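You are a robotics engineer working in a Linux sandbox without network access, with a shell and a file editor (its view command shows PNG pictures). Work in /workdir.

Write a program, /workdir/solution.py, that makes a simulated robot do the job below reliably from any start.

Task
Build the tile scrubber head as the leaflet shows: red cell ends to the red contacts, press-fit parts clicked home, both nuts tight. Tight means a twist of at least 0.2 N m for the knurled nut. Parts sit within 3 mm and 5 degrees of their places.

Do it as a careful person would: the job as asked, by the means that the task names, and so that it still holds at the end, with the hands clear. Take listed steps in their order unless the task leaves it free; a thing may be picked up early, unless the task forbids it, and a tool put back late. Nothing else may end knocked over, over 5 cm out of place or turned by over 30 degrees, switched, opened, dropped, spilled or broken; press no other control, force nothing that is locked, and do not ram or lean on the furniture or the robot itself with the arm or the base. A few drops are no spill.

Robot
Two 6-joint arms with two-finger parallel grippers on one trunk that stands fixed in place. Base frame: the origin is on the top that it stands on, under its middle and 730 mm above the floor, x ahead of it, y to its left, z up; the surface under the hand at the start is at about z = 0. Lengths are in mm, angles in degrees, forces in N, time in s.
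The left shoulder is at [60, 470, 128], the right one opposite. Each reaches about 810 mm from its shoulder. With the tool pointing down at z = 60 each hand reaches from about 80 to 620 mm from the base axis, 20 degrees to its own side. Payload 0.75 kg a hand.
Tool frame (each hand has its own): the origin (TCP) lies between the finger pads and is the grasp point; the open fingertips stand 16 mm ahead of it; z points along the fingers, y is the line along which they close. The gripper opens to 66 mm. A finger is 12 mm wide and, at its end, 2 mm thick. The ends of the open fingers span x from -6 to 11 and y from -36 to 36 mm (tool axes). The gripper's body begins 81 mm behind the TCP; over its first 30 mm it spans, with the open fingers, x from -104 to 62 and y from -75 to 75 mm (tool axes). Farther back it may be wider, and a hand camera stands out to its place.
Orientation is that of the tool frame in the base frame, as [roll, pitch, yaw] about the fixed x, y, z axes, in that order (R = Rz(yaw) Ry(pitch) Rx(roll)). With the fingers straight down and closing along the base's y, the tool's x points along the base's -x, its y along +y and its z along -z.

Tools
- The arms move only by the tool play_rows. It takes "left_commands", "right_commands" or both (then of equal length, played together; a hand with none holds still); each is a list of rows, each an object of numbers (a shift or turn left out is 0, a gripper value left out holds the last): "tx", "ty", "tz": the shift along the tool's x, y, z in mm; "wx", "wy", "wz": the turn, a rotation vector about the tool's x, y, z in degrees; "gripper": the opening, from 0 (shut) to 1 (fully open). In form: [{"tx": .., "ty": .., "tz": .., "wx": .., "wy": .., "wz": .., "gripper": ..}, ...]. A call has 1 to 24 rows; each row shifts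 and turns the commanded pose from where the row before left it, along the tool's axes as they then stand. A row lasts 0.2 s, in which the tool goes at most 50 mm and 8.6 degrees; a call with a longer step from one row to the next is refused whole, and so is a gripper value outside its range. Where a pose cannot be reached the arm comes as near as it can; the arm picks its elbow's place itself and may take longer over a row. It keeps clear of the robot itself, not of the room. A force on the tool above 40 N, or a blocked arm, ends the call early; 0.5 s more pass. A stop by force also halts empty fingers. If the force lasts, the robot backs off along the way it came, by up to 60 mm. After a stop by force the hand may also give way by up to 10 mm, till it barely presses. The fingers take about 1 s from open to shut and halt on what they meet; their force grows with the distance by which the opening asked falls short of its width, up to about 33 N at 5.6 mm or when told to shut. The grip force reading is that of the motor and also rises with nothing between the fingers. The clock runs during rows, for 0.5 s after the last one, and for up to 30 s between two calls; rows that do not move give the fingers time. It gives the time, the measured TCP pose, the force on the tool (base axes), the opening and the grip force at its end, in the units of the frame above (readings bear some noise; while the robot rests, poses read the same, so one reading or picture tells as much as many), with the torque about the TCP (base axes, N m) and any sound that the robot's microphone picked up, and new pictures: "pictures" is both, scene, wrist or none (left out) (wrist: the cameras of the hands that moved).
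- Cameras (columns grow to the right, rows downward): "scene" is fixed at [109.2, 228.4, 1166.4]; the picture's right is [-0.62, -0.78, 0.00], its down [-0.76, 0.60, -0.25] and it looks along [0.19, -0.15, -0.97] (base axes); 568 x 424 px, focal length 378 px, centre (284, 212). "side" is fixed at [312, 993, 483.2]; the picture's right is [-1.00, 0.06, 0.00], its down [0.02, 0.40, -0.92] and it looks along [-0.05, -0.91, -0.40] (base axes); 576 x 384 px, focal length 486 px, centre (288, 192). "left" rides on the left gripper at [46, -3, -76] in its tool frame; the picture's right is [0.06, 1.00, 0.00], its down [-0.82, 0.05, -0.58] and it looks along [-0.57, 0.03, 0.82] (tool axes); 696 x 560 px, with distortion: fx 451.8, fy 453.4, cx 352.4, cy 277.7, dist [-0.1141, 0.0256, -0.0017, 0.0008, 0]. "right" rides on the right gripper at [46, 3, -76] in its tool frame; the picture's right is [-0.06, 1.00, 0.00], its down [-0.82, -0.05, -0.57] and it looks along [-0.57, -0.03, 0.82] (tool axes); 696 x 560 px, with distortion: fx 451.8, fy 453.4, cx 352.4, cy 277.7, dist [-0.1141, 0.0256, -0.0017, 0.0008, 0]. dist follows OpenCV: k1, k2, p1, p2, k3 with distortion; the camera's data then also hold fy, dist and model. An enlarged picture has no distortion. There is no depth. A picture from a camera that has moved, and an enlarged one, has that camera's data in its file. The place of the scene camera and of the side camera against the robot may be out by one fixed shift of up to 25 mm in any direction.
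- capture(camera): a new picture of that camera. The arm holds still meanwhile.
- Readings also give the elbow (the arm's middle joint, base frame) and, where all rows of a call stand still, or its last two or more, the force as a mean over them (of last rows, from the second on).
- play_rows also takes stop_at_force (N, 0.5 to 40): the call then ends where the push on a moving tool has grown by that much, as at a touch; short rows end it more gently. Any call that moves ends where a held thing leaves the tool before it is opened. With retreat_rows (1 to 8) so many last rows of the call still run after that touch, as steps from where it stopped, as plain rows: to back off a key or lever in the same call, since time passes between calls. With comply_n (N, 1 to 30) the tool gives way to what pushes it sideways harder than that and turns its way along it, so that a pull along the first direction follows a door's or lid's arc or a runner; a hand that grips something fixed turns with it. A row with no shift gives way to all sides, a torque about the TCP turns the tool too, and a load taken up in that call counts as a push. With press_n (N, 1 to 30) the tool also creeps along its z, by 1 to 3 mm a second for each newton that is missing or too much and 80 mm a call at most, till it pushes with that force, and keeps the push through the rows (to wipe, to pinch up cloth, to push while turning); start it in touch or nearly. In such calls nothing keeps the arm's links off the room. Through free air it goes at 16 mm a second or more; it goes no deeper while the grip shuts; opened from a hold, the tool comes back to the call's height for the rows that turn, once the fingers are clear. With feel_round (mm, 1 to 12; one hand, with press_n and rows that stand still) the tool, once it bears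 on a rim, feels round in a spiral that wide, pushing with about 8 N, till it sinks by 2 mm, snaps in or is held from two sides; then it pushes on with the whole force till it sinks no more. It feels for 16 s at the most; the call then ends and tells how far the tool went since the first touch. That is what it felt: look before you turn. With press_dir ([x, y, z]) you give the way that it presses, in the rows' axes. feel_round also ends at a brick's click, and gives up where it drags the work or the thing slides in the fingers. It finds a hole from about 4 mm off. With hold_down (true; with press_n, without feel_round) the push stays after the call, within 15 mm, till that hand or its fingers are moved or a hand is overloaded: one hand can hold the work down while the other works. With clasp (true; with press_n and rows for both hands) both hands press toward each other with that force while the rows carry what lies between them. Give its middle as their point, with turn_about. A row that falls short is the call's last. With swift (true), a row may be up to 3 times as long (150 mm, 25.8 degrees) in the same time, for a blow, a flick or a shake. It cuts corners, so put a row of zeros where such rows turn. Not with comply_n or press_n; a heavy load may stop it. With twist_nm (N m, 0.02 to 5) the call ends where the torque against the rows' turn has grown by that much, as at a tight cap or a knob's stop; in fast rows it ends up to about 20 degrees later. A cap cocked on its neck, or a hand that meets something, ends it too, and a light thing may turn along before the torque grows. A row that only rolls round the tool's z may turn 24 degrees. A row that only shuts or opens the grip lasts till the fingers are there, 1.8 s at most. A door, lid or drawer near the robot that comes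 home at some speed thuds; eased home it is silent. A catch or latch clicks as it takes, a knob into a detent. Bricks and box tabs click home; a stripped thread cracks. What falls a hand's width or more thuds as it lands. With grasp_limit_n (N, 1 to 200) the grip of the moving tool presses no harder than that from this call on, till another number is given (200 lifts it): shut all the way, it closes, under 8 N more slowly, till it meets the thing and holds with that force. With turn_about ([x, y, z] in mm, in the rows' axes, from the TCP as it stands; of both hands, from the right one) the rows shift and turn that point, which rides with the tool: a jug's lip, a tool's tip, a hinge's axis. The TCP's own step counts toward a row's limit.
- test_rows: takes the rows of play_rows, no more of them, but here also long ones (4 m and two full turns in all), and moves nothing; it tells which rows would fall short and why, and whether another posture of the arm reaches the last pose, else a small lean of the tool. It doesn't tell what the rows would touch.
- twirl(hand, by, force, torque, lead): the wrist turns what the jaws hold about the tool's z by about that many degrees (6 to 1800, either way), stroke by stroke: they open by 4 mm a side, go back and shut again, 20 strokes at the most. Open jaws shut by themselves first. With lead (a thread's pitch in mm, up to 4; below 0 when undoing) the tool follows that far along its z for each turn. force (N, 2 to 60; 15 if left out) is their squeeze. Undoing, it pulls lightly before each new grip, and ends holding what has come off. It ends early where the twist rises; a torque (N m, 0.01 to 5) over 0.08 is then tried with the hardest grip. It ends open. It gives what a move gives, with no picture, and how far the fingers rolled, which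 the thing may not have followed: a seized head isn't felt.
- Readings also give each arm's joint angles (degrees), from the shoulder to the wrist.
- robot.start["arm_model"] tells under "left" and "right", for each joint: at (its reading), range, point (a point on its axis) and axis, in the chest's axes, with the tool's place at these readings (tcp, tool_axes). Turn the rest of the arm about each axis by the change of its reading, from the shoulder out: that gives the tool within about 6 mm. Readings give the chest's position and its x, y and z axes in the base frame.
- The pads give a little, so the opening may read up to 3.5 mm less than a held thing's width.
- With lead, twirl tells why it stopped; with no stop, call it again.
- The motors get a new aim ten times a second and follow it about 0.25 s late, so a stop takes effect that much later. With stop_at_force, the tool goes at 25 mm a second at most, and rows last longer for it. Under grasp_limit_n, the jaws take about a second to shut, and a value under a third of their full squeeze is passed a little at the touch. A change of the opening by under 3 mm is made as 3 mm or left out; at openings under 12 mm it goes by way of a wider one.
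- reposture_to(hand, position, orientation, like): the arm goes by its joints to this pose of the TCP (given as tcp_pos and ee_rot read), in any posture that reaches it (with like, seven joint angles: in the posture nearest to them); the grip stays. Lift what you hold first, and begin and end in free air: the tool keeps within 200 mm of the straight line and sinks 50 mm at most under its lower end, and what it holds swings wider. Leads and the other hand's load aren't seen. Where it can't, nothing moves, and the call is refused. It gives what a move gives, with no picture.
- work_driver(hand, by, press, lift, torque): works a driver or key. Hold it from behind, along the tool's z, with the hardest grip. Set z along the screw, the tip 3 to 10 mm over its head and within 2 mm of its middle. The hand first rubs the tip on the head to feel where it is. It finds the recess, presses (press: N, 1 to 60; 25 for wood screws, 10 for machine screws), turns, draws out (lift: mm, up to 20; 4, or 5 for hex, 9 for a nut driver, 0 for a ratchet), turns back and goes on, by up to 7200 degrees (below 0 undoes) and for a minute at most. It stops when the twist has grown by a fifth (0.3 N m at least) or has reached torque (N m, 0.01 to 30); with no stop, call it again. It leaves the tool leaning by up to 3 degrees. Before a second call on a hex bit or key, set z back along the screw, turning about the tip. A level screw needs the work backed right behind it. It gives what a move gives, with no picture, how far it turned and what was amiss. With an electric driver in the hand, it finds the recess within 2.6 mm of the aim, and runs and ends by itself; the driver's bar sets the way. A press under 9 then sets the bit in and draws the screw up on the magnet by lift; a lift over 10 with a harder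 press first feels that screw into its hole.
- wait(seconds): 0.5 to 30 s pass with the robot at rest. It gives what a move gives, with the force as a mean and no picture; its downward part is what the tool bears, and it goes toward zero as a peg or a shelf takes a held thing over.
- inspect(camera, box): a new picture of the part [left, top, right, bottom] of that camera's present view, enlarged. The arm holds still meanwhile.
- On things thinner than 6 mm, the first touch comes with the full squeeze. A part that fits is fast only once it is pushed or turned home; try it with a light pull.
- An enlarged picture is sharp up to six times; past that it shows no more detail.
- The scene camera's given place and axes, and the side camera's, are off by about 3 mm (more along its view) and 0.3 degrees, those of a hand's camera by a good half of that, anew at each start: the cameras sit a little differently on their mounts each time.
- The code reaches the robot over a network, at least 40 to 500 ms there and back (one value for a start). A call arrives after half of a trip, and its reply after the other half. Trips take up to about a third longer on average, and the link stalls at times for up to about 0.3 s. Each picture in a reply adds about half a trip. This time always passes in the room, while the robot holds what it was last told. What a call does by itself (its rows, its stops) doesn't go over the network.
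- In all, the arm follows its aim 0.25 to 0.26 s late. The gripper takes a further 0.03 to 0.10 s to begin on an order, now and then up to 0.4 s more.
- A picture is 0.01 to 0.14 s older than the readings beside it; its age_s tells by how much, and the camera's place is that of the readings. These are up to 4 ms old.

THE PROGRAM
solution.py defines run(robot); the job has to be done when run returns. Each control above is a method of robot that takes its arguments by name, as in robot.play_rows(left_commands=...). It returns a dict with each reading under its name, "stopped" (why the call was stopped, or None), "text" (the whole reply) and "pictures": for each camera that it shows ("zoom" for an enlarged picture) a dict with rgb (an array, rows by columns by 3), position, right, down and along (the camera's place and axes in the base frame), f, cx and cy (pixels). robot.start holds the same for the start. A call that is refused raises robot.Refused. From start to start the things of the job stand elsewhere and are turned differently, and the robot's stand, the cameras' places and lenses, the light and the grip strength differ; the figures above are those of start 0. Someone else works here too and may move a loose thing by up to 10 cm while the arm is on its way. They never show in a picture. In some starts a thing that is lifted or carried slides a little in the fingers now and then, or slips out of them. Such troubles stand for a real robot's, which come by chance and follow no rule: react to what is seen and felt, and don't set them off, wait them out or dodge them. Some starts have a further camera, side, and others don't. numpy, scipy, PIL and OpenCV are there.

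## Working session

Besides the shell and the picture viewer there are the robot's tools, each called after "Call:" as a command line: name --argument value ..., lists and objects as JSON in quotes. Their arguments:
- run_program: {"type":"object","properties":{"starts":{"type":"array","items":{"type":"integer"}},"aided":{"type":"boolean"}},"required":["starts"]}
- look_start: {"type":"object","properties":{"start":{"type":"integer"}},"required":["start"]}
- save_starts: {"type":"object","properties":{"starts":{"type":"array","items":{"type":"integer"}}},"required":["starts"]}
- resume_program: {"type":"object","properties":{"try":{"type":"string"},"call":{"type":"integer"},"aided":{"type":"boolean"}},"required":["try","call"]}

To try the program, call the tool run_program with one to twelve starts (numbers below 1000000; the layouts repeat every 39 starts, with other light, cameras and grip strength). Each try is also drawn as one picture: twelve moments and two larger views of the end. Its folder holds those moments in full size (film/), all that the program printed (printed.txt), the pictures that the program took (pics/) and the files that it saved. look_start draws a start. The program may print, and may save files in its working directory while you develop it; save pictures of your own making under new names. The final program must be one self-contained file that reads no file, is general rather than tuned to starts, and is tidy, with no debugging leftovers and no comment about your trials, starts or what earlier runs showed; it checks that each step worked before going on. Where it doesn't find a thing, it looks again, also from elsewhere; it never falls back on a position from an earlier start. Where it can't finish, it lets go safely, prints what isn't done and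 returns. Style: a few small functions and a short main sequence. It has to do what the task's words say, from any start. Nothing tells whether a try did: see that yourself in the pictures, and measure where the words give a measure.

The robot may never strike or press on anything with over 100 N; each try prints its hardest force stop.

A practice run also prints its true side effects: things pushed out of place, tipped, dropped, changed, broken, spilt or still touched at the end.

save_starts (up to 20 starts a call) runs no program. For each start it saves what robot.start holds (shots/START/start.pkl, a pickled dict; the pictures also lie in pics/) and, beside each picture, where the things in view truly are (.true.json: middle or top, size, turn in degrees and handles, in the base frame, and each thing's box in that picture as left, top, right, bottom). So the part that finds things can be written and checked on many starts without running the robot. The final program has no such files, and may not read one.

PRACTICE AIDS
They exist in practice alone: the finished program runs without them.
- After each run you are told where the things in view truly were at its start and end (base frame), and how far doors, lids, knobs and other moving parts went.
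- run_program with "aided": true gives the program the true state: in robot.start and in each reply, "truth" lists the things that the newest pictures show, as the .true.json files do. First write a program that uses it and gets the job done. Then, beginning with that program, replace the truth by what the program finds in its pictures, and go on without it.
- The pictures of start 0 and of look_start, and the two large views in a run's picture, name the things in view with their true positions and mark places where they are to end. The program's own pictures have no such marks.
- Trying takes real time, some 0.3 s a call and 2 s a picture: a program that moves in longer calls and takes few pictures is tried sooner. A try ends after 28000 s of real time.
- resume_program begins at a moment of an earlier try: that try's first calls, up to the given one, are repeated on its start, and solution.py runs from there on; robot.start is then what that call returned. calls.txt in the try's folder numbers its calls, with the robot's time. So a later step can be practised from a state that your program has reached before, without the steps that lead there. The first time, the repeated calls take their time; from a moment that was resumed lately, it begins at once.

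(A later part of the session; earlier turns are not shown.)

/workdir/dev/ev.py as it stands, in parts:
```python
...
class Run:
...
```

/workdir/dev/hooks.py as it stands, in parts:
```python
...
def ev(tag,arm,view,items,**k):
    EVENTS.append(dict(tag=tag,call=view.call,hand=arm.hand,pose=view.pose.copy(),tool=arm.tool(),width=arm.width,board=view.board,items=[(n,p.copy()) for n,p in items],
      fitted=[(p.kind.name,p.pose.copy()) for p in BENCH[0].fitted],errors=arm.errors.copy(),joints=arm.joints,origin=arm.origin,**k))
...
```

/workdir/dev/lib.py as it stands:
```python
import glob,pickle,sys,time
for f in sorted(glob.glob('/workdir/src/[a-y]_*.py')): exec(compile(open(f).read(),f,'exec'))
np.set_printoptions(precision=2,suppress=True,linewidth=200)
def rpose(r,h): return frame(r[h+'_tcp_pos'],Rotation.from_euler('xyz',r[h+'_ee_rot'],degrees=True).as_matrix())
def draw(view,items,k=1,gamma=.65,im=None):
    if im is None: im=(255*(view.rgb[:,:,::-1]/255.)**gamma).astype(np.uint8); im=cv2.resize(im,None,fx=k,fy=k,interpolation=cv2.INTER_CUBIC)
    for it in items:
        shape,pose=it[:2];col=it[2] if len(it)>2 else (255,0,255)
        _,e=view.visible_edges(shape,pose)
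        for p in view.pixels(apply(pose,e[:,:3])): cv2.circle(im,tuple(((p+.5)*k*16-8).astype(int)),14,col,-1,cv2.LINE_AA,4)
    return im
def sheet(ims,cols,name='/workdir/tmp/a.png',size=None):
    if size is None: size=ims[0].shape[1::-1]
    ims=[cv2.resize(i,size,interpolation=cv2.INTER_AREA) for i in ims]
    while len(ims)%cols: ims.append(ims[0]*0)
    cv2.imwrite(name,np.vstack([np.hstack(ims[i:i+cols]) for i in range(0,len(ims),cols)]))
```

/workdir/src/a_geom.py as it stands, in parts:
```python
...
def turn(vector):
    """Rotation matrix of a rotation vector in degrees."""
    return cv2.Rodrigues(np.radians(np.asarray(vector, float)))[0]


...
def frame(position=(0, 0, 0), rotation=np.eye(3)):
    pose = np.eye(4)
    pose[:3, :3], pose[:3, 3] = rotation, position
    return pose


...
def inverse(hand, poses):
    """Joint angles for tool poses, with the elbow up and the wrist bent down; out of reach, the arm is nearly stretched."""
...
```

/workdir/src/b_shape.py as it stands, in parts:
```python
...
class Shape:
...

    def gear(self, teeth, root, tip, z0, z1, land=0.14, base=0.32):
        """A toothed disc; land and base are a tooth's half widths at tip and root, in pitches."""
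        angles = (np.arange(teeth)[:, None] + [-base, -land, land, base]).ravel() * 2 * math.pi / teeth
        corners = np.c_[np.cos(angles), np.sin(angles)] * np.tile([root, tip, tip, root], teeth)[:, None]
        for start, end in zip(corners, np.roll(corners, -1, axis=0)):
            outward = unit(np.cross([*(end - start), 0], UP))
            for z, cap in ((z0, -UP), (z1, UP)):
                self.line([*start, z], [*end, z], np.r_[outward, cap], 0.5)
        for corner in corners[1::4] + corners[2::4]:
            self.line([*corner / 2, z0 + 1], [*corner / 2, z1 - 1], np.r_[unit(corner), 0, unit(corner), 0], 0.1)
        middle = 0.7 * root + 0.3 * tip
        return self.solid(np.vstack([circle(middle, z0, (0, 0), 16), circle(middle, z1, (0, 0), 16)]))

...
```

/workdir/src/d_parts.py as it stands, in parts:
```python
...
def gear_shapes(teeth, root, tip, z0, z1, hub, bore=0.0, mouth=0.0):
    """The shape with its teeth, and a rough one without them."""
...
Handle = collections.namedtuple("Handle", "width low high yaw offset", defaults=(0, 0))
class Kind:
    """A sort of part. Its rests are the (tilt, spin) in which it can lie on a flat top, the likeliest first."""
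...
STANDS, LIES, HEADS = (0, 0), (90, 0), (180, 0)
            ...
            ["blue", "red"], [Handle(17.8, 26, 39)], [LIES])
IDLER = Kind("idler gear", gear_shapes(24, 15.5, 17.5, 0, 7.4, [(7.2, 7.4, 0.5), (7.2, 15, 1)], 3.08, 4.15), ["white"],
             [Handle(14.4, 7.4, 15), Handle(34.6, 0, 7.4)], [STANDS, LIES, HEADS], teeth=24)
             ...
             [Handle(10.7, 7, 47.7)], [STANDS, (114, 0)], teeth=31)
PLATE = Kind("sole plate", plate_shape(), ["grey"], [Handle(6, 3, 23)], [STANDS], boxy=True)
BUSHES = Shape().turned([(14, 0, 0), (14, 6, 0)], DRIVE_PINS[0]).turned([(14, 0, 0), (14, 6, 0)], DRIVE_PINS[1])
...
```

```bash
cd /workdir && cat dev/hooks.py dev/ev.py dev/build.py dev/fake.py; ls runs tmp | head -120
```

```text
# ======== development hooks
import pickle,time,traceback
np.set_printoptions(precision=1,suppress=True,linewidth=200)
CALLS=[];EVENTS=[];LINES=[];NOW=[0.0];BENCH=[None]
def say(*a): LINES.append('%4d %6.1f '%(len(CALLS),NOW[0])+' '.join(str(x) for x in a))
class Rec:
    def __init__(s,r): s.r=r;s.start=r.start;s.Refused=r.Refused
    def __getattr__(s,name):
        def call(**k):
            r=getattr(s.r,name)(**k);NOW[0]=r.get('time',NOW[0])
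            rec={a:b for a,b in r.items() if a!='pictures'};rec['pictures']={c:{a:b for a,b in p.items() if a!='rgb'} for c,p in (r.get('pictures') or {}).items()}
            CALLS.append((name,k,rec))
            if r.get('stopped'): say('STOPPED',r['stopped'])
            if 'out of reach' in r['text']: say('REACH')
            if name=='twirl': say('TWIRL',r['text'][:500].replace('\n',' | '))
            return r
        return call
def wrap(owner,name,after=None,before=None):
    f=owner[name] if isinstance(owner,dict) else getattr(owner,name)
    def g(*a,**k):
        c=before(*a,**k) if before else None
        try: r=f(*a,**k)
        except Setback as e:
            if not getattr(e,'said',0): say('SETBACK in',name,e);e.said=1
            raise
        if after: after(r,c,*a,**k)
        return r
    if isinstance(owner,dict): owner[name]=g
    else: setattr(owner,name,g)
G=globals();LASTFIT=[None];LASTVIEW=[None]
def ev(tag,arm,view,items,**k):
    EVENTS.append(dict(tag=tag,call=view.call,hand=arm.hand,pose=view.pose.copy(),tool=arm.tool(),width=arm.width,board=view.board,items=[(n,p.copy()) for n,p in items],
      fitted=[(p.kind.name,p.pose.copy()) for p in BENCH[0].fitted],errors=arm.errors.copy(),joints=arm.joints,origin=arm.origin,**k))
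def _hv(v,c,b,a): v.call=len(CALLS);LASTVIEW[0]=v
wrap(Bench,'hand_view',_hv)
wrap(Arm,'learn',lambda r,c,a,fit,*x:LASTFIT.__setitem__(0,fit))
def _reg(r,c,b,a,v): say('  register',r,'s%.2f'%LASTFIT[0].score if r else '',gap(c,a.tool()));ev('register',a,v,[],ok=r,prior=c)
wrap(Bench,'register',_reg,lambda b,a,v:a.tool())
FITS=[]
for n in ('search','recognise'): wrap(G,n,lambda r,c,*a,**k:FITS.append(r))
def _sight(r,c,b,a,p,thorough):
    f=max(FITS[-1:],key=lambda f:f.merit);say('  sight',p.kind.name,r,'T' if thorough else '','m%.2f s%.2f'%(f.merit,f.score),'tilt %.0f'%tilt_of(p.pose),p.middle,'moved',p.middle-apply(c[0],p.kind.middle),'arm',gap(c[1],a.tool()))
    ev('sight',a,LASTVIEW[0],[(p.kind.name,p.pose)],ok=r,prior=c[0],thorough=thorough,loose=[(q.kind.name,q.pose.copy()) for q in b.loose if q is not p]);FITS.clear()
wrap(Bench,'sight',_sight,lambda b,a,p,thorough:(p.pose.copy(),a.tool()))
def _hold(f,c,a,v,*x):
    P=a.tool()@a.hold;say('  hold s%.2f'%f.score,'slid',gap(c,a.hold),'at',P[:3,3],'ax',P[:2,2]*57.3,'F',np.array(a.reply.get(a.hand+'_contact_force')),'w%.1f'%a.width)
    ev('hold',a,v,[(a.load.kind.name,P)],prior=a.tool()@c,score=f.score)
wrap(G,'check_hold',_hold,lambda a,*x:a.hold.copy())
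wrap(G,'approach',lambda r,c,b,p,route:say(' grip',r[0].hand,'w%.0f tooltilt %.0f'%(r[2],180-tilt_of(r[1])),'q',r[0].solve(r[1]).round()))
wrap(Route,'place',lambda r,c,route,a:say(' place','SEAT' if r[1] else 'STAGE tilt %.0f'%tilt_of(r[0]),'tooltilt %.0f'%(180-tilt_of(r[0]@inv(a.hold))),'q',a.solve(r[0]@inv(a.hold)).round()))
wrap(Arm,'settle',lambda r,c,a,goal,*x,**k:say('  settle n%d'%(len(CALLS)-c),gap(goal,a.tool())),lambda *a,**k:len(CALLS))
wrap(Arm,'set_fingers',lambda r,c,a,o:say('  fingers %.0f -> %.1f'%(o,a.width),'tip',apply(a.tool(),(PAD,0,TIP))))
def _seated(f,c,b,a,seat,*x): say('  SEATED s%.2f'%f.score,gap(seat.pose,matched(seat.kind,f.pose,seat.pose)));ev('seated',a,LASTVIEW[0],[(seat.kind.name,f.pose)],seat=seat.pose)
wrap(G,'seated_pose',_seated)
wrap(G,'fit_part',None,lambda b,seat:say('PART',seat.kind.name,seat.pose[:3,3],'cpu %.0f'%time.process_time()))
wrap(Bench,'survey',lambda r,c,b:say('survey origin',b.origin,'missing',[k.name for g in KIN for k in b.missing(g)]))
for n in ('pick','set_down','recover'): wrap(G,n)
def _init(r,c,b,robot): BENCH[0]=b
wrap(Bench,'__init__',_init)
_persist=persist;START=[None]
def persist(bench,step,*d,**k):
    if step is fit_part and PLAN.get(START[0]) is not None and [s is d[1] for s in bench.seats].index(True) not in PLAN[START[0]]: return
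    if step is fit_part and KEEP_GOING:
        try: return _persist(bench,step,*d,tries=TRIES)
        except Setback as e:
            say('GAVE UP',e)
            for a in bench.arms:
                if a.load: raise
            return recover(bench)
    return _persist(bench,step,*d,**k)
_run=run
def run(robot):
    key=np.r_[robot.start['left_tcp_pos'],robot.start['right_tcp_pos'],robot.start['pictures']['scene']['position']]
    START[0]=next((s for s,k in KEYS.items() if norm(key-k)<.3),None)
    try: _run(Rec(robot))
    except Exception: say(traceback.format_exc());print(traceback.format_exc()[-600:])
    finally:
        say('END cpu %.0f'%time.process_time());open('trace.txt','w').write('\n'.join(LINES)+'\n')
        pickle.dump(dict(calls=CALLS,events=EVENTS,truth=robot.start.get('truth'),mounts={a.hand:a.mount for a in BENCH[0].arms}),open('log.pkl','wb'))
exec(open('/workdir/dev/lib.py').read())
import json
KINDS={k.name:k for g in KIN for k in g}
class Run:
    def __init__(s,name):
        s.dir='/workdir/runs/%s_start%s'%tuple(name.split(':'));L=pickle.load(open(s.dir+'/log.pkl','rb'));s.__dict__.update(L)
    def pic(s,call,cam):
        p=dict(s.calls[call-1][2]['pictures'][cam]);k=sum(cam in c[2]['pictures'] for c in s.calls[:call-1])
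        f=sorted((int(f.split('/')[-1].split('_')[0]),f) for f in glob.glob('%s/pics/*_%s.png'%(s.dir,cam)) if '/000_' not in f)[k][1];p['rgb']=cv2.imread(f)[:,:,::-1].copy();return p
    def view(s,e):
        scr=[(sh,e['tool']@frame((0,k*e['width']/2,0)),1.2) for sh,k in zip(FINGERS,(-1,1))]
        v=View(s.pic(e['call'],e['hand']),e['tool']@s.mounts[e['hand']] if e['tag']!='sight' else e['pose'],scr,e['board']);return v
    def assembly(s,e): return Group([(HOUSING,np.eye(4))]+[(KINDS[n].rough,p) for n,p in e['fitted']])
    def true_origin(s):
        c=[t for t in s.truth if t['name']=='battery cell'][0]['centre'];return np.array([round((c[0]+123-45)/50)*50+45,round((c[1]-60-5)/50)*50+5,17.])
    def true(s,e,name,near):
        T=[t for t in s.calls[e['call']-1][2].get('truth',[]) if t['name']==name]
        if not T: return None
        t=dict(min(T,key=lambda t:norm(np.array(t['centre'])-s.true_origin()-near)));t['at']=np.array(t['centre'])-s.true_origin();return t
def crop(v,im,point,half,k):
    x,y=(v.pixels(point)*k).astype(int);h=int(half*k);im=np.pad(im,((2000,2000),(2000,2000),(0,0)));x,y=np.clip([x,y],-1000,2400)+2000
    return im[y-h:y+h,x-h:x+h].copy()
def show(specs,cols=4,size=400,tags=('sight','hold','seated'),full=False):
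    ims=[]
    for spec in specs:
        name,calls=spec.rsplit(':',1);R=Run(name)
        for c in map(int,calls.split(',')):
            E=[e for e in R.events if e['call']==c and e['tag'] in tags] or [e for e in R.events if e['call']==c]
            e=E[-1];v=R.view(e);items=[(KINDS[n].shape,p) for n,p in e['items']]
            im=draw(v,items+([(R.assembly(e),np.eye(4),(0,255,0))] if e['tag']!='sight' and full else []),k=2)
            if items and not full:
                K=KINDS[e['items'][0][0]];m=apply(items[0][1],K.middle);im=crop(v,im,m,min(280,1.7*K.radius*v.scale_at(m)),2)
            im=cv2.resize(im,(size,size if not full else size*560//696),interpolation=cv2.INTER_AREA);cv2.putText(im,'%s:%d %s'%(name,c,e['tag']),(4,14),0,.5,(255,255,255));ims.append(im)
    sheet(ims,cols)
if __name__=='__main__':
    a=[x for x in sys.argv[1:] if x!='full'];show(a,*((3,620) if 'full' in sys.argv else (5,360)),full='full' in sys.argv)
"""build.py [final] | build.py "{start:[seat indices]}" [extra.py]"""
import glob,sys,pickle,numpy as np
parts=[open(f).read().strip('\n') for f in sorted(glob.glob('/workdir/src/[a-z]_*.py'))]
s='\n\n\n'.join(parts)+'\n'
if sys.argv[1]!='final':
    keys={}
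    for f in glob.glob('/workdir/shots/*/start.pkl'):
        r=pickle.load(open(f,'rb'));keys[int(f.split('/')[-2])]=[float(x) for x in np.r_[r['left_tcp_pos'],r['right_tcp_pos'],r['pictures']['scene']['position']]]
    plan=eval(sys.argv[1])
    s+='\nKEYS=%r\nPLAN=%r\nKEEP_GOING=%r;TRIES=2\n'%({k:v for k,v in keys.items() if k in plan},plan,bool(plan))+open('/workdir/dev/hooks.py').read()
    for f in sys.argv[2:]: s+='\n'+open(f).read()
compile(s,'solution.py','exec');open('/workdir/solution.py','w').write(s);print(len(s.splitlines()),'lines')
exec(open('/workdir/dev/lib.py').read());exec(open('/workdir/src/z_main.py').read())
class Fake:
    def __init__(s,start):
        s.start=start;s.T={h:rpose(start,h) for h in SIDE};s.w={h:66. for h in SIDE};s.t=0;s.n=0;s.catch=10;s.worst=99
    def reply(s):
        r=dict(stopped=None,text='twist',pictures={h:None for h in SIDE},time=s.t);s.n+=1;s.t+=.8
        for h in SIDE:
            r[h+'_tcp_pos']=s.T[h][:3,3];r[h+'_ee_rot']=Rotation.from_matrix(s.T[h][:3,:3]).as_euler('xyz',degrees=True);r[h+'_gripper_width']=s.w[h]
            r[h+'_contact_force']=r[h+'_mean force']=r[h+'_moment']=[0,0,0]
        return r
    def play_rows(s,**k):
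        for h in SIDE:
            for r in k.get(h+'_commands',[]):
                t=np.array([r.get(a,0) for a in ('tx','ty','tz')]);w=np.array([r.get(a,0) for a in ('wx','wy','wz')])
                assert norm(t)<=50 and norm(w)<=8.6
                s.T[h]=s.T[h]@frame(t,turn(w));s.t+=.2
                if 'gripper' in r: s.w[h]=66*r['gripper'] or s.catch
                q=inverse(h,s.T[h]);e=forward(h,q)
                if norm(gap(e[0],s.T[h]))>.01 or (q<LOWEST-8).any() or (q>HIGHEST+6).any(): print('   RANGE',h,q)
                if e[1][2][1]-B.origin[1]<-560 if B.origin is not None else 0: print('   ELBOW',e[1][2])
        return s.reply()
    def reposture_to(s,hand,position,orientation,like): s.T[hand]=frame(position,Rotation.from_euler('xyz',orientation,degrees=True).as_matrix());return s.reply()
    def twirl(s,**k): return s.reply()
PLAY=PLAY*0
KINDS={k.name:k for g in KIN for k in g}
def survey(b):
    d=pickle.load(open(f'/workdir/tmp/survey{S}.pkl','rb'));b.origin=d[-1]
    for a in b.arms: a.origin=b.origin
    if not b.seats: b.loose=[Part(KINDS[n],p) for n,p in d[:-1]];b.seats=leaflet_steps([-1,-1])
class V:
    screens=[]
    def tone_at(s,p): return 0
Bench.survey=survey;Bench.hand_view=lambda b,a:(a.picture(),V())[1];Bench.register=lambda b,a,v:True
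Bench.sight=lambda b,a,p,thorough:(a.picture(),True)[1];Bench.spot_parts=lambda *a:None
def check_hold(arm,view,doubt,screens=()): return Fit(arm.tool()@arm.hold,1)
def seated_pose(b,a,seat,pose): return Fit(seat.pose,1)
_ap=approach
def approach(b,p,r):
    a,t,w=_ap(b,p,r);b.robot.catch=w-1
    h=inv(p.pose)@t
    print('  pick %s tilt %.0f at %s: %s w%.0f tooltilt %.0f inhand %.0f q'%(p.kind.name,tilt_of(p.pose),p.middle.round(),a.hand,w,180-tilt_of(t),180-tilt_of(h)),a.solve(t).round(),'cost %.1f'%r.pick(p.pose)[0]);return a,t,w
_pl=Route.place
def place(r,a):
    p,f=_pl(r,a);t=p@inv(a.hold);print('     ->','seat' if f else 'stage tilt %.0f'%tilt_of(p),'tooltilt %.0f'%(180-tilt_of(t)),a.solve(t).round(),'t=%.0f cpu %.0f'%(a.robot.t,time.process_time()-T0));return p,f
Route.place=place
for S in map(int,sys.argv[1:]):
    print('START',S);T0=time.process_time()
    L=pickle.load(open(f'/workdir/runs/010_start{S}/log.pkl','rb'));R=Fake(L['start']);B=Bench(R)
    for a in B.arms: a.reposture(PARK)
    B.survey()
    for a in B.arms: B.calibrate(a)
    for seat in B.seats:
        try: fit_part(B,seat)
        except Setback as e:
            print('  SETBACK',seat.kind.name,e)
            for a in B.arms: a.load=None
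    print(' end t=%.0f calls %d cpu %.0f'%(R.t,R.n,time.process_time()-T0))
runs:
002_start1
003_start2
004_start0
005_start0
005_start1
005_start2
006_start0
006_start1
006_start2
006_start3
006_start4
006_start7
006_start9
007_start0
007_start18
007_start8
007_start9
008_start0
008_start9
009_start0
009_start9
010_start0
010_start1
010_start2
010_start3
010_start4
010_start5
010_start6
010_start7
010_start8
010_start9
011_start0
011_start1
011_start2
011_start3
011_start5
011_start8
011_start9

tmp:
a.png
a.py
all.pkl
b.png
board.py
bt.py
c.png
colours.pkl
crop.py
d2.py
dbg.py
err.pkl
fing.py
fing2.py
gfit.py
hp.pkl
hp2.pkl
k.py
layouts.pkl
m0.png
m9.png
mont.py
mot.py
o1.txt
o2.txt
refit.py
refit2.py
reg.py
s0.png
s2.png
s4.png
s7.png
scale.py
scale2.py
stiff.py
survey0.pkl
survey1.pkl
survey2.pkl
survey3.pkl
survey4.pkl
survey5.pkl
survey6.pkl
survey7.pkl
survey8.pkl
survey9.pkl
zs.py
```

```bash
cd /workdir && cat dev/lib.py; ls pics start0/pics | head -30; cat runs/011_start0/trace.txt | cut -c1-200 | head -120
```

```text
import glob,pickle,sys,time
for f in sorted(glob.glob('/workdir/src/[a-y]_*.py')): exec(compile(open(f).read(),f,'exec'))
np.set_printoptions(precision=2,suppress=True,linewidth=200)
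def rpose(r,h): return frame(r[h+'_tcp_pos'],Rotation.from_euler('xyz',r[h+'_ee_rot'],degrees=True).as_matrix())
def draw(view,items,k=1,gamma=.65,im=None):
    if im is None: im=(255*(view.rgb[:,:,::-1]/255.)**gamma).astype(np.uint8); im=cv2.resize(im,None,fx=k,fy=k,interpolation=cv2.INTER_CUBIC)
    for it in items:
        shape,pose=it[:2];col=it[2] if len(it)>2 else (255,0,255)
        _,e=view.visible_edges(shape,pose)
        for p in view.pixels(apply(pose,e[:,:3])): cv2.circle(im,tuple(((p+.5)*k*16-8).astype(int)),14,col,-1,cv2.LINE_AA,4)
    return im
def sheet(ims,cols,name='/workdir/tmp/a.png',size=None):
    if size is None: size=ims[0].shape[1::-1]
    ims=[cv2.resize(i,size,interpolation=cv2.INTER_AREA) for i in ims]
    while len(ims)%cols: ims.append(ims[0]*0)
    cv2.imwrite(name,np.vstack([np.hstack(ims[i:i+cols]) for i in range(0,len(ims),cols)]))
pics:

start0/pics:
000_left.json
000_left.png
000_right.json
000_right.png
000_scene.json
000_scene.png
000_side.json
000_side.png
  15    5.6 survey origin [392.9   5.1  17. ] missing []
  17   27.3   register True s0.70 [-1.9  2.8 -1.7 -0.   1.2 -0.6]
  19   32.2   register True s0.70 [ 0.5  0.5 -0.   0.1  0.   0.1]
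  21   38.7   register True s0.71 [-0.4 -0.4  0.4 -0.   0.  -0. ]
  25   54.0   register True s0.73 [-8.3  4.2  4.6  5.3  2.2 -2.5]
  27   59.0   register True s0.75 [ 0.1 -0.2  0.3  0.2  0.1 -0. ]
  29   65.7   register True s0.75 [ 0.8 -0.7  0.9 -0.   0.1 -0.1]
  29   65.7 PART fuse [44. 78. 25.] cpu 13
  33   79.7   sight fuse True T m0.93 s0.67 tilt 90 [111.5 172.2   7.1] moved [ 0.5 -0.2  0.1] arm [ 0.7  0.3 -0.9  0.  -0.1 -0. ]
  33   79.7  grip left w20 tooltilt 0 q [34. 41. 64. -1. 75. 62.]
  35   83.0   sight fuse True  m1.04 s0.65 tilt 90 [112.9 172.1   6.9] moved [ 1.4 -0.1 -0.2] arm [ 0.7 -0.4  1.8 -0.2 -0.2 -0. ]
  36   85.3   settle n1 [-0.6 -0.7 -2.3  0.3  0.4 -0.1]
  38   88.6   settle n1 [-0.3 -0.7  0.4  0.1  0.3 -0.1]
  39   90.4   fingers 0 -> 18.8 tip [107.5 169.4   2.8]
  41   93.3   hold s0.71 slid [ 0.2 -0.   1.5  0.5  3.3  0.6] at [123.4 178.1  27. ] ax [-50.8 -26.3] F [ 2.2 -2.2 -6.5] w18.8
  41   93.3  place STAGE tilt 90 tooltilt 3 q [  76.   44.   62.    2.   73. -104.]
  44  103.2   hold s0.60 slid [ 0.3 -0.1 -0.9  0.1 -0.8 -0.2] at [-222.7  -63.7    6.1] ax [57.3  0.1] F [-0.6  6.1  3.6] w18.8
  46  107.7   settle n2 [-0.1  0.2 -1.4  0.1 -0.   0. ]
  49  111.8   fingers 31 -> 30.8 tip [-206.7  -59.6  -13.5]
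  53  121.1   sight fuse True T m0.90 s0.69 tilt 90 [-212.6  -61.7  -10.1] moved [-0.6 -1.7 -0.1] arm [ 0.3  1.5  2.7  0.5  0.1 -0. ]
  53  121.1  grip right w20 tooltilt 45 q [  57.   44.   76.   31.   93. -135.]
  56  126.2   sight fuse True  m0.93 s0.70 tilt 90 [-211.2  -61.7  -10.1] moved [1.3 0.  0.1] arm [-0.1  0.   0.   0.1 -0.  -0. ]
  58  130.6   settle n2 [-0.6 -1.4 -5.3 -0.7  0.1 -0.1]
  60  133.3   fingers 0 -> 18.9 tip [-204.   -60.9  -12.2]
  62  136.3   hold s0.85 slid [-0.2 -0.1 -0.2  0.   0.1  0.2] at [-223.6  -59.4   15.2] ax [57.3 -0.4] F [ 2.3  4.9 -6.7] w18.9
  62  136.3  place STAGE tilt 0 tooltilt 44 q [ 91.  18. 121. -75.  43. -65.]
  64  143.2   hold s0.79 slid [ 0.4 -0.  -0.2 -0.1  0.5  0.1] at [-213.9  -59.1   -1.4] ax [-0.2 -0.7] F [-0.5  3.3  5. ] w18.9
  65  145.5   settle n1 [ 1.   0.8 -1.2  0.2  0.1 -0.3]
  68  149.5   fingers 31 -> 30.9 tip [-208.7  -60.8   -0.9]
  72  160.2   sight fuse True T m0.71 s0.73 tilt 0 [-212.7  -58.    -4. ] moved [-0.7  2.  -0. ] arm [ 0.3 -0.6  1.  -0.2 -0.1  0. ]
  72  160.2  grip left w14 tooltilt 0 q [77. 44. 61. -1. 75. 18.]
  74  163.6   sight fuse True  m0.72 s0.68 tilt 0 [-212.1  -59.1   -4.2] moved [ 0.6 -1.  -0.1] arm [ 0.1 -0.2  1.5 -0.2 -0.   0. ]
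  78  171.8   settle n3 [ 0.6  2.1 -2.3  0.5  0.2  0.2]
  79  173.2   fingers 0 -> 12.7 tip [-212.   -57.6   -7.6]
  81  176.1   hold s0.67 slid [-0.7 -0.   1.7  0.5 -1.1 -0.4] at [-211.4  -60.8    3.8] ax [-0.2  1.2] F [ 1.1 -1.8 -6.7] w12.7
  81  176.1  place SEAT tooltilt 2 q [ 45.  41.  58.   0.  80. 136.]
  84  184.4   register True s0.61 [-0.3  0.1 -1.1  0.1 -0.  -0. ]
  84  184.4   hold s0.61 slid [ 0.9 -0.1 -0.7 -0.4  0.7 -0.2] at [44.5 78.1 48.7] ax [0.3 0.7] F [-8.4  7.7  0.5] w12.7
  88  193.5   settle n4 [-1.  -0.1 -2.1  0.3  0.3 -0.1]
  89  194.5   register True s0.59 [-0.2  0.1 -0.4  0.  -0.  -0. ]
  89  194.5   hold s0.60 slid [-0.1 -0.   0.2  0.1 -0.2  0.3] at [42.5 77.  35.4] ax [0.1 0.1] F [-1.1  1.1  3.1] w12.7
  93  203.3   settle n4 [ 0.3 -0.6  0.8 -0.1 -0.1  0.1]
  94  204.3   register True s0.60 [ 0.  -0.1 -0.  -0.  -0.  -0. ]
  94  204.3   hold s0.63 slid [ 0.2  0.  -0.2 -0.   0.   0.2] at [44.6 76.8 38.9] ax [-0.4  0.3] F [ 2.2 -2.1  6. ] w12.7
  96  207.3   register True s0.60 [ 0.2  0.1 -0.2  0.  -0.  -0. ]
  96  207.3   hold s0.67 slid [-0.1 -0.   0.   0.  -0.4  0. ] at [44.2 77.7 32.8] ax [-0.1 -0.5] F [-13.3  14.4   5.2] w12.7
  98  210.2   register True s0.58 [ 0.1  0.3 -0.1  0.  -0.  -0. ]
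  98  210.2   hold s0.73 slid [ 0.2  0.1 -0.1 -0.2  0.5 -0.1] at [44.1 77.8 27.8] ax [-0.3  0.3] F [ 6.5 -6.4 13.8] w12.7
 100  212.6   register True s0.59 [-0.1 -0.1  0.   0.  -0.  -0. ]
 100  212.6   hold s0.74 slid [-0.2  0.   0.4 -0.  -0.1 -0.2] at [44. 78. 27.] ax [-0.2  0.2] F [ 6.2 -5.5 15.1] w12.7
 102  215.1   register True s0.59 [ 0.1  0.   0.1  0.  -0.1 -0. ]
 102  215.1   hold s0.72 slid [ 0.   0.1 -0.  -0.2  0.1 -0.2] at [43.9 78.  24.8] ax [-0.2  0.3] F [-1.5  2.2 15.2] w12.7
 103  217.1 STOPPED stopped in row 3 (left hand): the force on the tool passed its limit at 40 N (the readings are from after the stop); the commanded pose is now the measured one
 103  217.1 SETBACK in fit_part stopped in row 3 (left hand): the force on the tool passed its limit at 40 N (the readings are from after the stop); the commanded pose is now the measured one
 105  220.4 PART fuse [44. 78. 25.] cpu 18
 105  220.4  place SEAT tooltilt 1 q [ 46.  41.  58.  -0.  80. 136.]
 107  222.9   register False  [0. 0. 0. 0. 0. 0.]
 107  222.9   hold s0.62 slid [-0.3 -0.   0.   0.1 -0.9 -0. ] at [44.6 78.3 54. ] ax [-0.5 -0.4] F [-1.6  2.2  0.7] w12.7
 111  231.9   settle n4 [-0.5 -1.2 -1.2 -0.1  0.1  0.2]
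 112  232.9   register False  [0. 0. 0. 0. 0. 0.]
 112  232.9   hold s0.64 slid [ 0.1  0.1 -0.  -0.1  0.3  0.1] at [43.7 76.3 36.6] ax [-0.2  0.8] F [2.2 0.8 6.5] w12.7
 116  241.9   settle n4 [-0.8 -0.7  0.7 -0.1  0.1 -0.2]
 117  242.8   register False  [0. 0. 0. 0. 0. 0.]
 117  242.8   hold s0.62 slid [ 0.1 -0.  -0.2  0.1  0.  -0. ] at [43.5 77.  38.7] ax [-0.2  0.4] F [ 1.  -3.   2.7] w12.7
 121  251.8   settle n4 [ 0.5  1.3 -0.3  0.1 -0.1  0.2]
 122  252.8   register False  [0. 0. 0. 0. 0. 0.]
 122  252.8   hold s0.63 slid [-0.2 -0.   0.1 -0.  -0.5 -0. ] at [45.  79.1 37.9] ax [-0.4 -0.2] F [ 2.5 -0.9  9.6] w12.7
 126  261.9   settle n4 [ 0.  -0.4 -1.3  0.  -0.1 -0.1]
 127  262.8   register False  [0. 0. 0. 0. 0. 0.]
 127  262.8   hold s0.62 slid [ 0.1 -0.  -0.1 -0.1  0.1  0.2] at [44.5 77.2 37.1] ax [-0.4  0.4] F [ 5.6 -3.2  7.1] w12.7
 129  266.1   register False  [0. 0. 0. 0. 0. 0.]
 129  266.1   hold s0.73 slid [ 0.   0.  -0.1 -0.  -0.   0. ] at [43.8 77.4 31.5] ax [0.2 0.2] F [ 4.6 -1.8  2.9] w12.7
 131  269.0   register True s0.59 [ 0.5 -0.3 -0.5 -0.  -0.1 -0. ]
 131  269.0   hold s0.73 slid [-0.1  0.1  0.2  0.   0.  -0.3] at [44.  77.9 26.6] ax [ 0.3 -0.1] F [ 4.7 -1.9 12.7] w12.7
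 133  271.5   register True s0.60 [ 0.1  0.1 -0.1 -0.  -0.   0. ]
 133  271.5   hold s0.73 slid [ 0.   0.   0.  -0.1  0.1  0. ] at [43.9 77.9 26.2] ax [0.4 0.3] F [ 7.8 -5.  13.6] w12.7
 135  274.0   register True s0.59 [ 0.1  0.2  0.1  0.  -0.   0. ]
 135  274.0   hold s0.72 slid [-0.1  0.   0.3 -0.1 -0.   0.1] at [43.8 78.  24.6] ax [0.4 0.2] F [ 5.7 -3.2 16.1] w12.7
 137  276.5   register True s0.61 [ 0.2  0.   0.1 -0.  -0.  -0. ]
 137  276.5   hold s0.73 slid [-0.1 -0.   0.2  0.1 -0.  -0. ] at [43.8 78.1 24.3] ax [0.2 0.4] F [ 13.7 -12.9  29.2] w12.7
 139  278.9   fingers 20 -> 19.7 tip [43.3 77.5 36.7]
 141  281.8   register True s0.55 [ 0.1 -0.2 -0.5  0.1 -0.1 -0. ]
 141  281.8   SEATED s0.74 [-0.2 -0.1  0.1  0.   0.3 -0.8]
 141  281.8 PART idler gear [ 0.  18.  40.1] cpu 20
 143  286.2   sight idler gear True T m1.05 s0.58 tilt 0 [137.1 245.6  20.2] moved [ 0.  -3.3 12.7] arm [ 0.2  0.2 -1.2  0.1  0.1  0.1]
 143  286.2  grip left w14 tooltilt 0 q [25. 37. 68. -1. 75. 84.]
 145  289.5   sight idler gear True  m0.97 s0.54 tilt 2 [137.  245.2  16.6] moved [-0.2 -0.4 -3.6] arm [-0.  -0.  -0.8  0.1  0.1  0. ]
 147  292.4   fingers 0 -> 0.0 tip [136.  244.1  14.8]
 149  294.7   fingers 21 -> 21.0 tip [135.4 244.8  15.3]
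 149  294.7 SETBACK in pick the fingers missed the part
 151  297.4   fingers 27 -> 27.0 tip [136.  244.5  15.4]
 167  308.1 survey origin [392.9   5.1  17. ] missing []
 167  308.1 PART idler gear [ 0.  18.  40.1] cpu 28
 170  329.6   sight idler gear True T m1.21 s0.59 tilt 0 [137.9 245.3  21.1] moved [ 0.1 -3.1 13.6] arm [ 0.8  0.7  0.1 -0.1 -0.   0.1]
 173  339.1   sight idler gear False T m0.35 s0.58 tilt 0 [137.9 245.3  21.1] moved [0. 0. 0.] arm [-0.  -0.1 -0.1  0.   0.   0. ]
 173  339.1 SETBACK in approach the part is not where it was seen
 173  339.1 GAVE UP the part is not where it was seen
 175  342.2   fingers 66 -> 65.9 tip [138.3 248.5  92.4]
 190  348.8 survey origin [392.9   5.1  17. ] missing ['idler gear']
 190  348.8 PART idler gear [  0.  -18.   40.1] cpu 38
 192  368.4   sight idler gear True T m0.97 s0.54 tilt 0 [ 57.1 337.6  19.1] moved [-2.4  3.  11.6] arm [ 0.4  0.2 -0.  -0.  -0.1  0. ]
 192  368.4  grip left w35 tooltilt 8 q [ 18.  14. 108.   1.  49. -11.]
 194  371.8   sight idler gear True  m0.42 s0.56 tilt 2 [ 56.6 337.3  15.6] moved [-0.5 -0.4 -3.5] arm [-0.3 -0.2 -1.2  0.   0.1  0. ]
 196  375.4   fingers 0 -> 33.9 tip [ 57.1 337.    3.1]
 198  378.3   hold s0.28 slid [0. 0. 0. 0. 0. 0.] at [ 55.8 337.   32.6] ax [-2.   0.7] F [ 0.5 -0.4 -9.4] w33.9
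 198  378.3  place SEAT tooltilt 7 q [56. 49. 44. -0. 79. -4.]
 200  383.4   register True s0.68 [ 0.8  0.7 -0.7  0.   0.1 -0.1]
 200  383.4 Traceback (most recent call last):
  File "solution.py", line 1768, in run
    try: _run(Rec(robot))
         ~~~~^^^^^^^^^^^^
  File "solution.py", line 1685, in run
    persist(bench, fit_part, bench, seat)
    ~~~~~~~^^^^^^^^^^^^^^^^^^^^^^^^^^^^^^
  File "solution.py", line 1757, in persist
    try: return _persist(bench,step,*d,tries=TRIES)
                ~~~~~~~~^^^^^^^^^^^^^^^^^^^^^^^^^^^
  File "solution.py", line 1670, in persist
    return step(*details)
  File "solution.py", line 1715, in g
```

View /workdir/start0/pics/000_side.png

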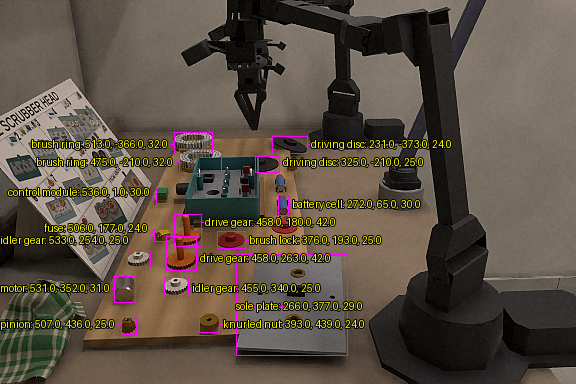

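```bash
cd /workdir && cat tmp/gfit.py | head -60; python3 - <<'E'
import re
s=open('src/d_parts.py').read()
a=s.index('IDLER = Kind('); b=s.index('PLATE = Kind(')
s=s[:a]+'''IDLER = Kind("idler gear", gear_shapes(24, 17.1, 19.2, 0, 6.5, [(7.9, 6.5, 0.5), (7.9, 14, 1)], 3.24, 4.2), ["white"],
             [Handle(15.8, 6.5, 14), Handle(35, 0, 6.5)], [STANDS, LIES, HEADS], teeth=24)
PINION = Kind("pinion", gear_shapes(12, 8.32, 10, 0, 7.85, [(6.46, 7.85, 0.5), (6.46, 15.6, 1)], 2.2, 3), ["yellow"],
              [Handle(12.9, 7.85, 15.6), Handle(17, 0, 7.85)], [STANDS, LIES, HEADS], teeth=12)
DRIVE = Kind("drive gear", gear_shapes(32, 22.93, 25, 0, 6.2, [(6, 6.2, 0.5), (6, 46.8, 0.7), (4.14, 49.2, 0.7)]), ["orange"],
             [Handle(12, 6.2, 46.8)], [STANDS, (114, 0)], teeth=32)
'''+s[b:]
open('src/d_parts.py','w').write(s)
s=open('src/b_shape.py').read().replace('land=0.14, base=0.32','land=0.15, base=0.36');open('src/b_shape.py','w').write(s)
E
cat > tmp/jd.py <<'E'
exec(open('/workdir/dev/ev.py').read())
def dataset(name):
    R=Run(name);cmd={};prev={};out=[]
    for i,(n,k,r) in enumerate(R.calls):
        if n=='reposture_to':
            h=k['hand'];cmd[h]=frame(k['position'],Rotation.from_euler('xyz',k['orientation'],degrees=True).as_matrix());prev[h]=inverse(h,rpose(r,h))
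        elif n=='twirl': cmd.pop(k['hand'],None)
        elif n=='play_rows':
            h='left' if 'left_commands' in k else 'right'
            if h not in cmd: continue
            aims=[inverse(h,cmd[h])]
            for w in k[h+'_commands']:
                cmd[h]=cmd[h]@frame([w[a] for a in ('tx','ty','tz')],turn([w[a] for a in ('wx','wy','wz')]));aims.append(inverse(h,cmd[h]))
            q=inverse(h,rpose(r,h))
            if r['stopped']: cmd[h]=rpose(r,h);prev[h]=q;continue
            out.append(dict(call=i+1,hand=h,aims=np.array(aims),q0=prev[h],q=q,F=np.array(r[h+'_contact_force']),w=r[h+'_gripper_width'],t=r['time'],ja=r[h+'_joint angles']));prev[h]=q
    return out
if __name__=='__main__':
  D=dataset(sys.argv[1])
  for d in D:
    if int(sys.argv[2])<=d['call']<=int(sys.argv[3]):
        print(d['call'],d['hand'][0],'t%.1f n%d'%(d['t'],len(d['aims'])-1),'q',d['q'].round(0),'aim-q',d['aims'][-1]-d['q'],'dq',d['q']-d['q0'])
        if len(sys.argv)>4 and len(d['aims'])>2:
            for a in d['aims']: print('          ',a-d['q0'])
E
python3 tmp/jd.py 011:0 16 128 | cut -c1-200
```

```text
__name__='x';exec(open('/workdir/dev/ev.py').read());src=open('/workdir/dev/fitlib.py').read();exec(src[src.index('def fit_params'):])
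def obs_of(name,k,skip=()):
    O=[]
    for s in (0,1,3,8,9):
        R=Run('011:%d'%s)
        for e in R.events:
            if e['items'] and e['items'][0][0]==name and (s,e['call']) not in skip:
                v=R.view(e);K=KINDS[name];p=e['items'][0][1];t=R.true(e,name,p[:3,3]);eye=v.pose[:3,3]
                v.board=e['board'];P=frame(t['at']-p[:3,:3]@K.middle,p[:3,:3]);O.append(dict(view=v,pose=P,id=(s,e['call']),K=K,t=t,tag=e['tag']))
    return O
def go(name,build,P,free,teeth):
    O=obs_of(name,1);K=KINDS[name];K2=Kind(name,build(P,True),K.colours,K.handles,[STANDS],teeth=P['n'])
    for o in O:
        f=search(o['view'],K2,o['view'].likeness(K.colours),o['pose'][None],8,firmness(5,3));o['pose']=o['prior']=f.pose;o['stiff']=firmness(5,3);o['s0']=f.score
    O=[o for o in O if o['s0']>.3];P=fit_params(build,P,free,O,(4,3,3,2,2))
    for o in O:
        m=apply(o['pose'],K.middle);d=m-o['t']['at'];u=unit(m-o['view'].pose[:3,3]);print('   ',o['id'],o['tag'],'s%.2f'%o['score'],'depth err %.1f of %.0f'%(d@u,norm(m-o['view'].pose[:3,3])),d.round(1))
def B(P,both=False):
    hub=[(P['hub'],P['th'],.5),(P['hub'],P['H'],1)] if 'top' not in P else [(P['hub'],P['th'],.5),(P['hub'],P['ch'],.7),(P['top'],P['H'],.7)]
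    sh=Shape(1.0).gear(P['n'],P['root'],P['tip'],0,P['th'],P['land']/10,P['base']/10).turned(hub)
    if 'bore' in P: sh.ring(P['bore'],P['H']+.01)
    return (sh,Shape(1.5).turned([(P['tip']-1,0,1),(P['tip']-1,P['th'],1)]).turned(hub)) if both else sh
w=sys.argv[1]
if w=='a':
    go('idler gear',B,dict(n=24,root=16.8,tip=19,th=8,hub=7.8,H=15,bore=3.3,land=1.4,base=3.2),'root th hub H bore land base'.split(),24)
    go('pinion',B,dict(n=12,root=7.7,tip=10,th=8,hub=6.2,H=16,bore=2.5,land=1.4,base=3.2),'root th hub H bore land base'.split(),24)
else:
    for n in (31,32): go('drive gear',B,dict(n=n,root=22.8,tip=25,th=7.5,hub=5.8,H=50,ch=48,top=3.9,land=1.4,base=3.2),'root th hub H ch top land base'.split(),24)Traceback (most recent call last):
  File "/workdir/tmp/jd.py", line 1, in <module>
    exec(open('/workdir/dev/ev.py').read())
    ~~~~^^^^^^^^^^^^^^^^^^^^^^^^^^^^^^^^^^^
  File "<string>", line 36, in <module>
  File "<string>", line 26, in show
  File "<string>", line 6, in __init__
TypeError: not enough arguments for format string
```

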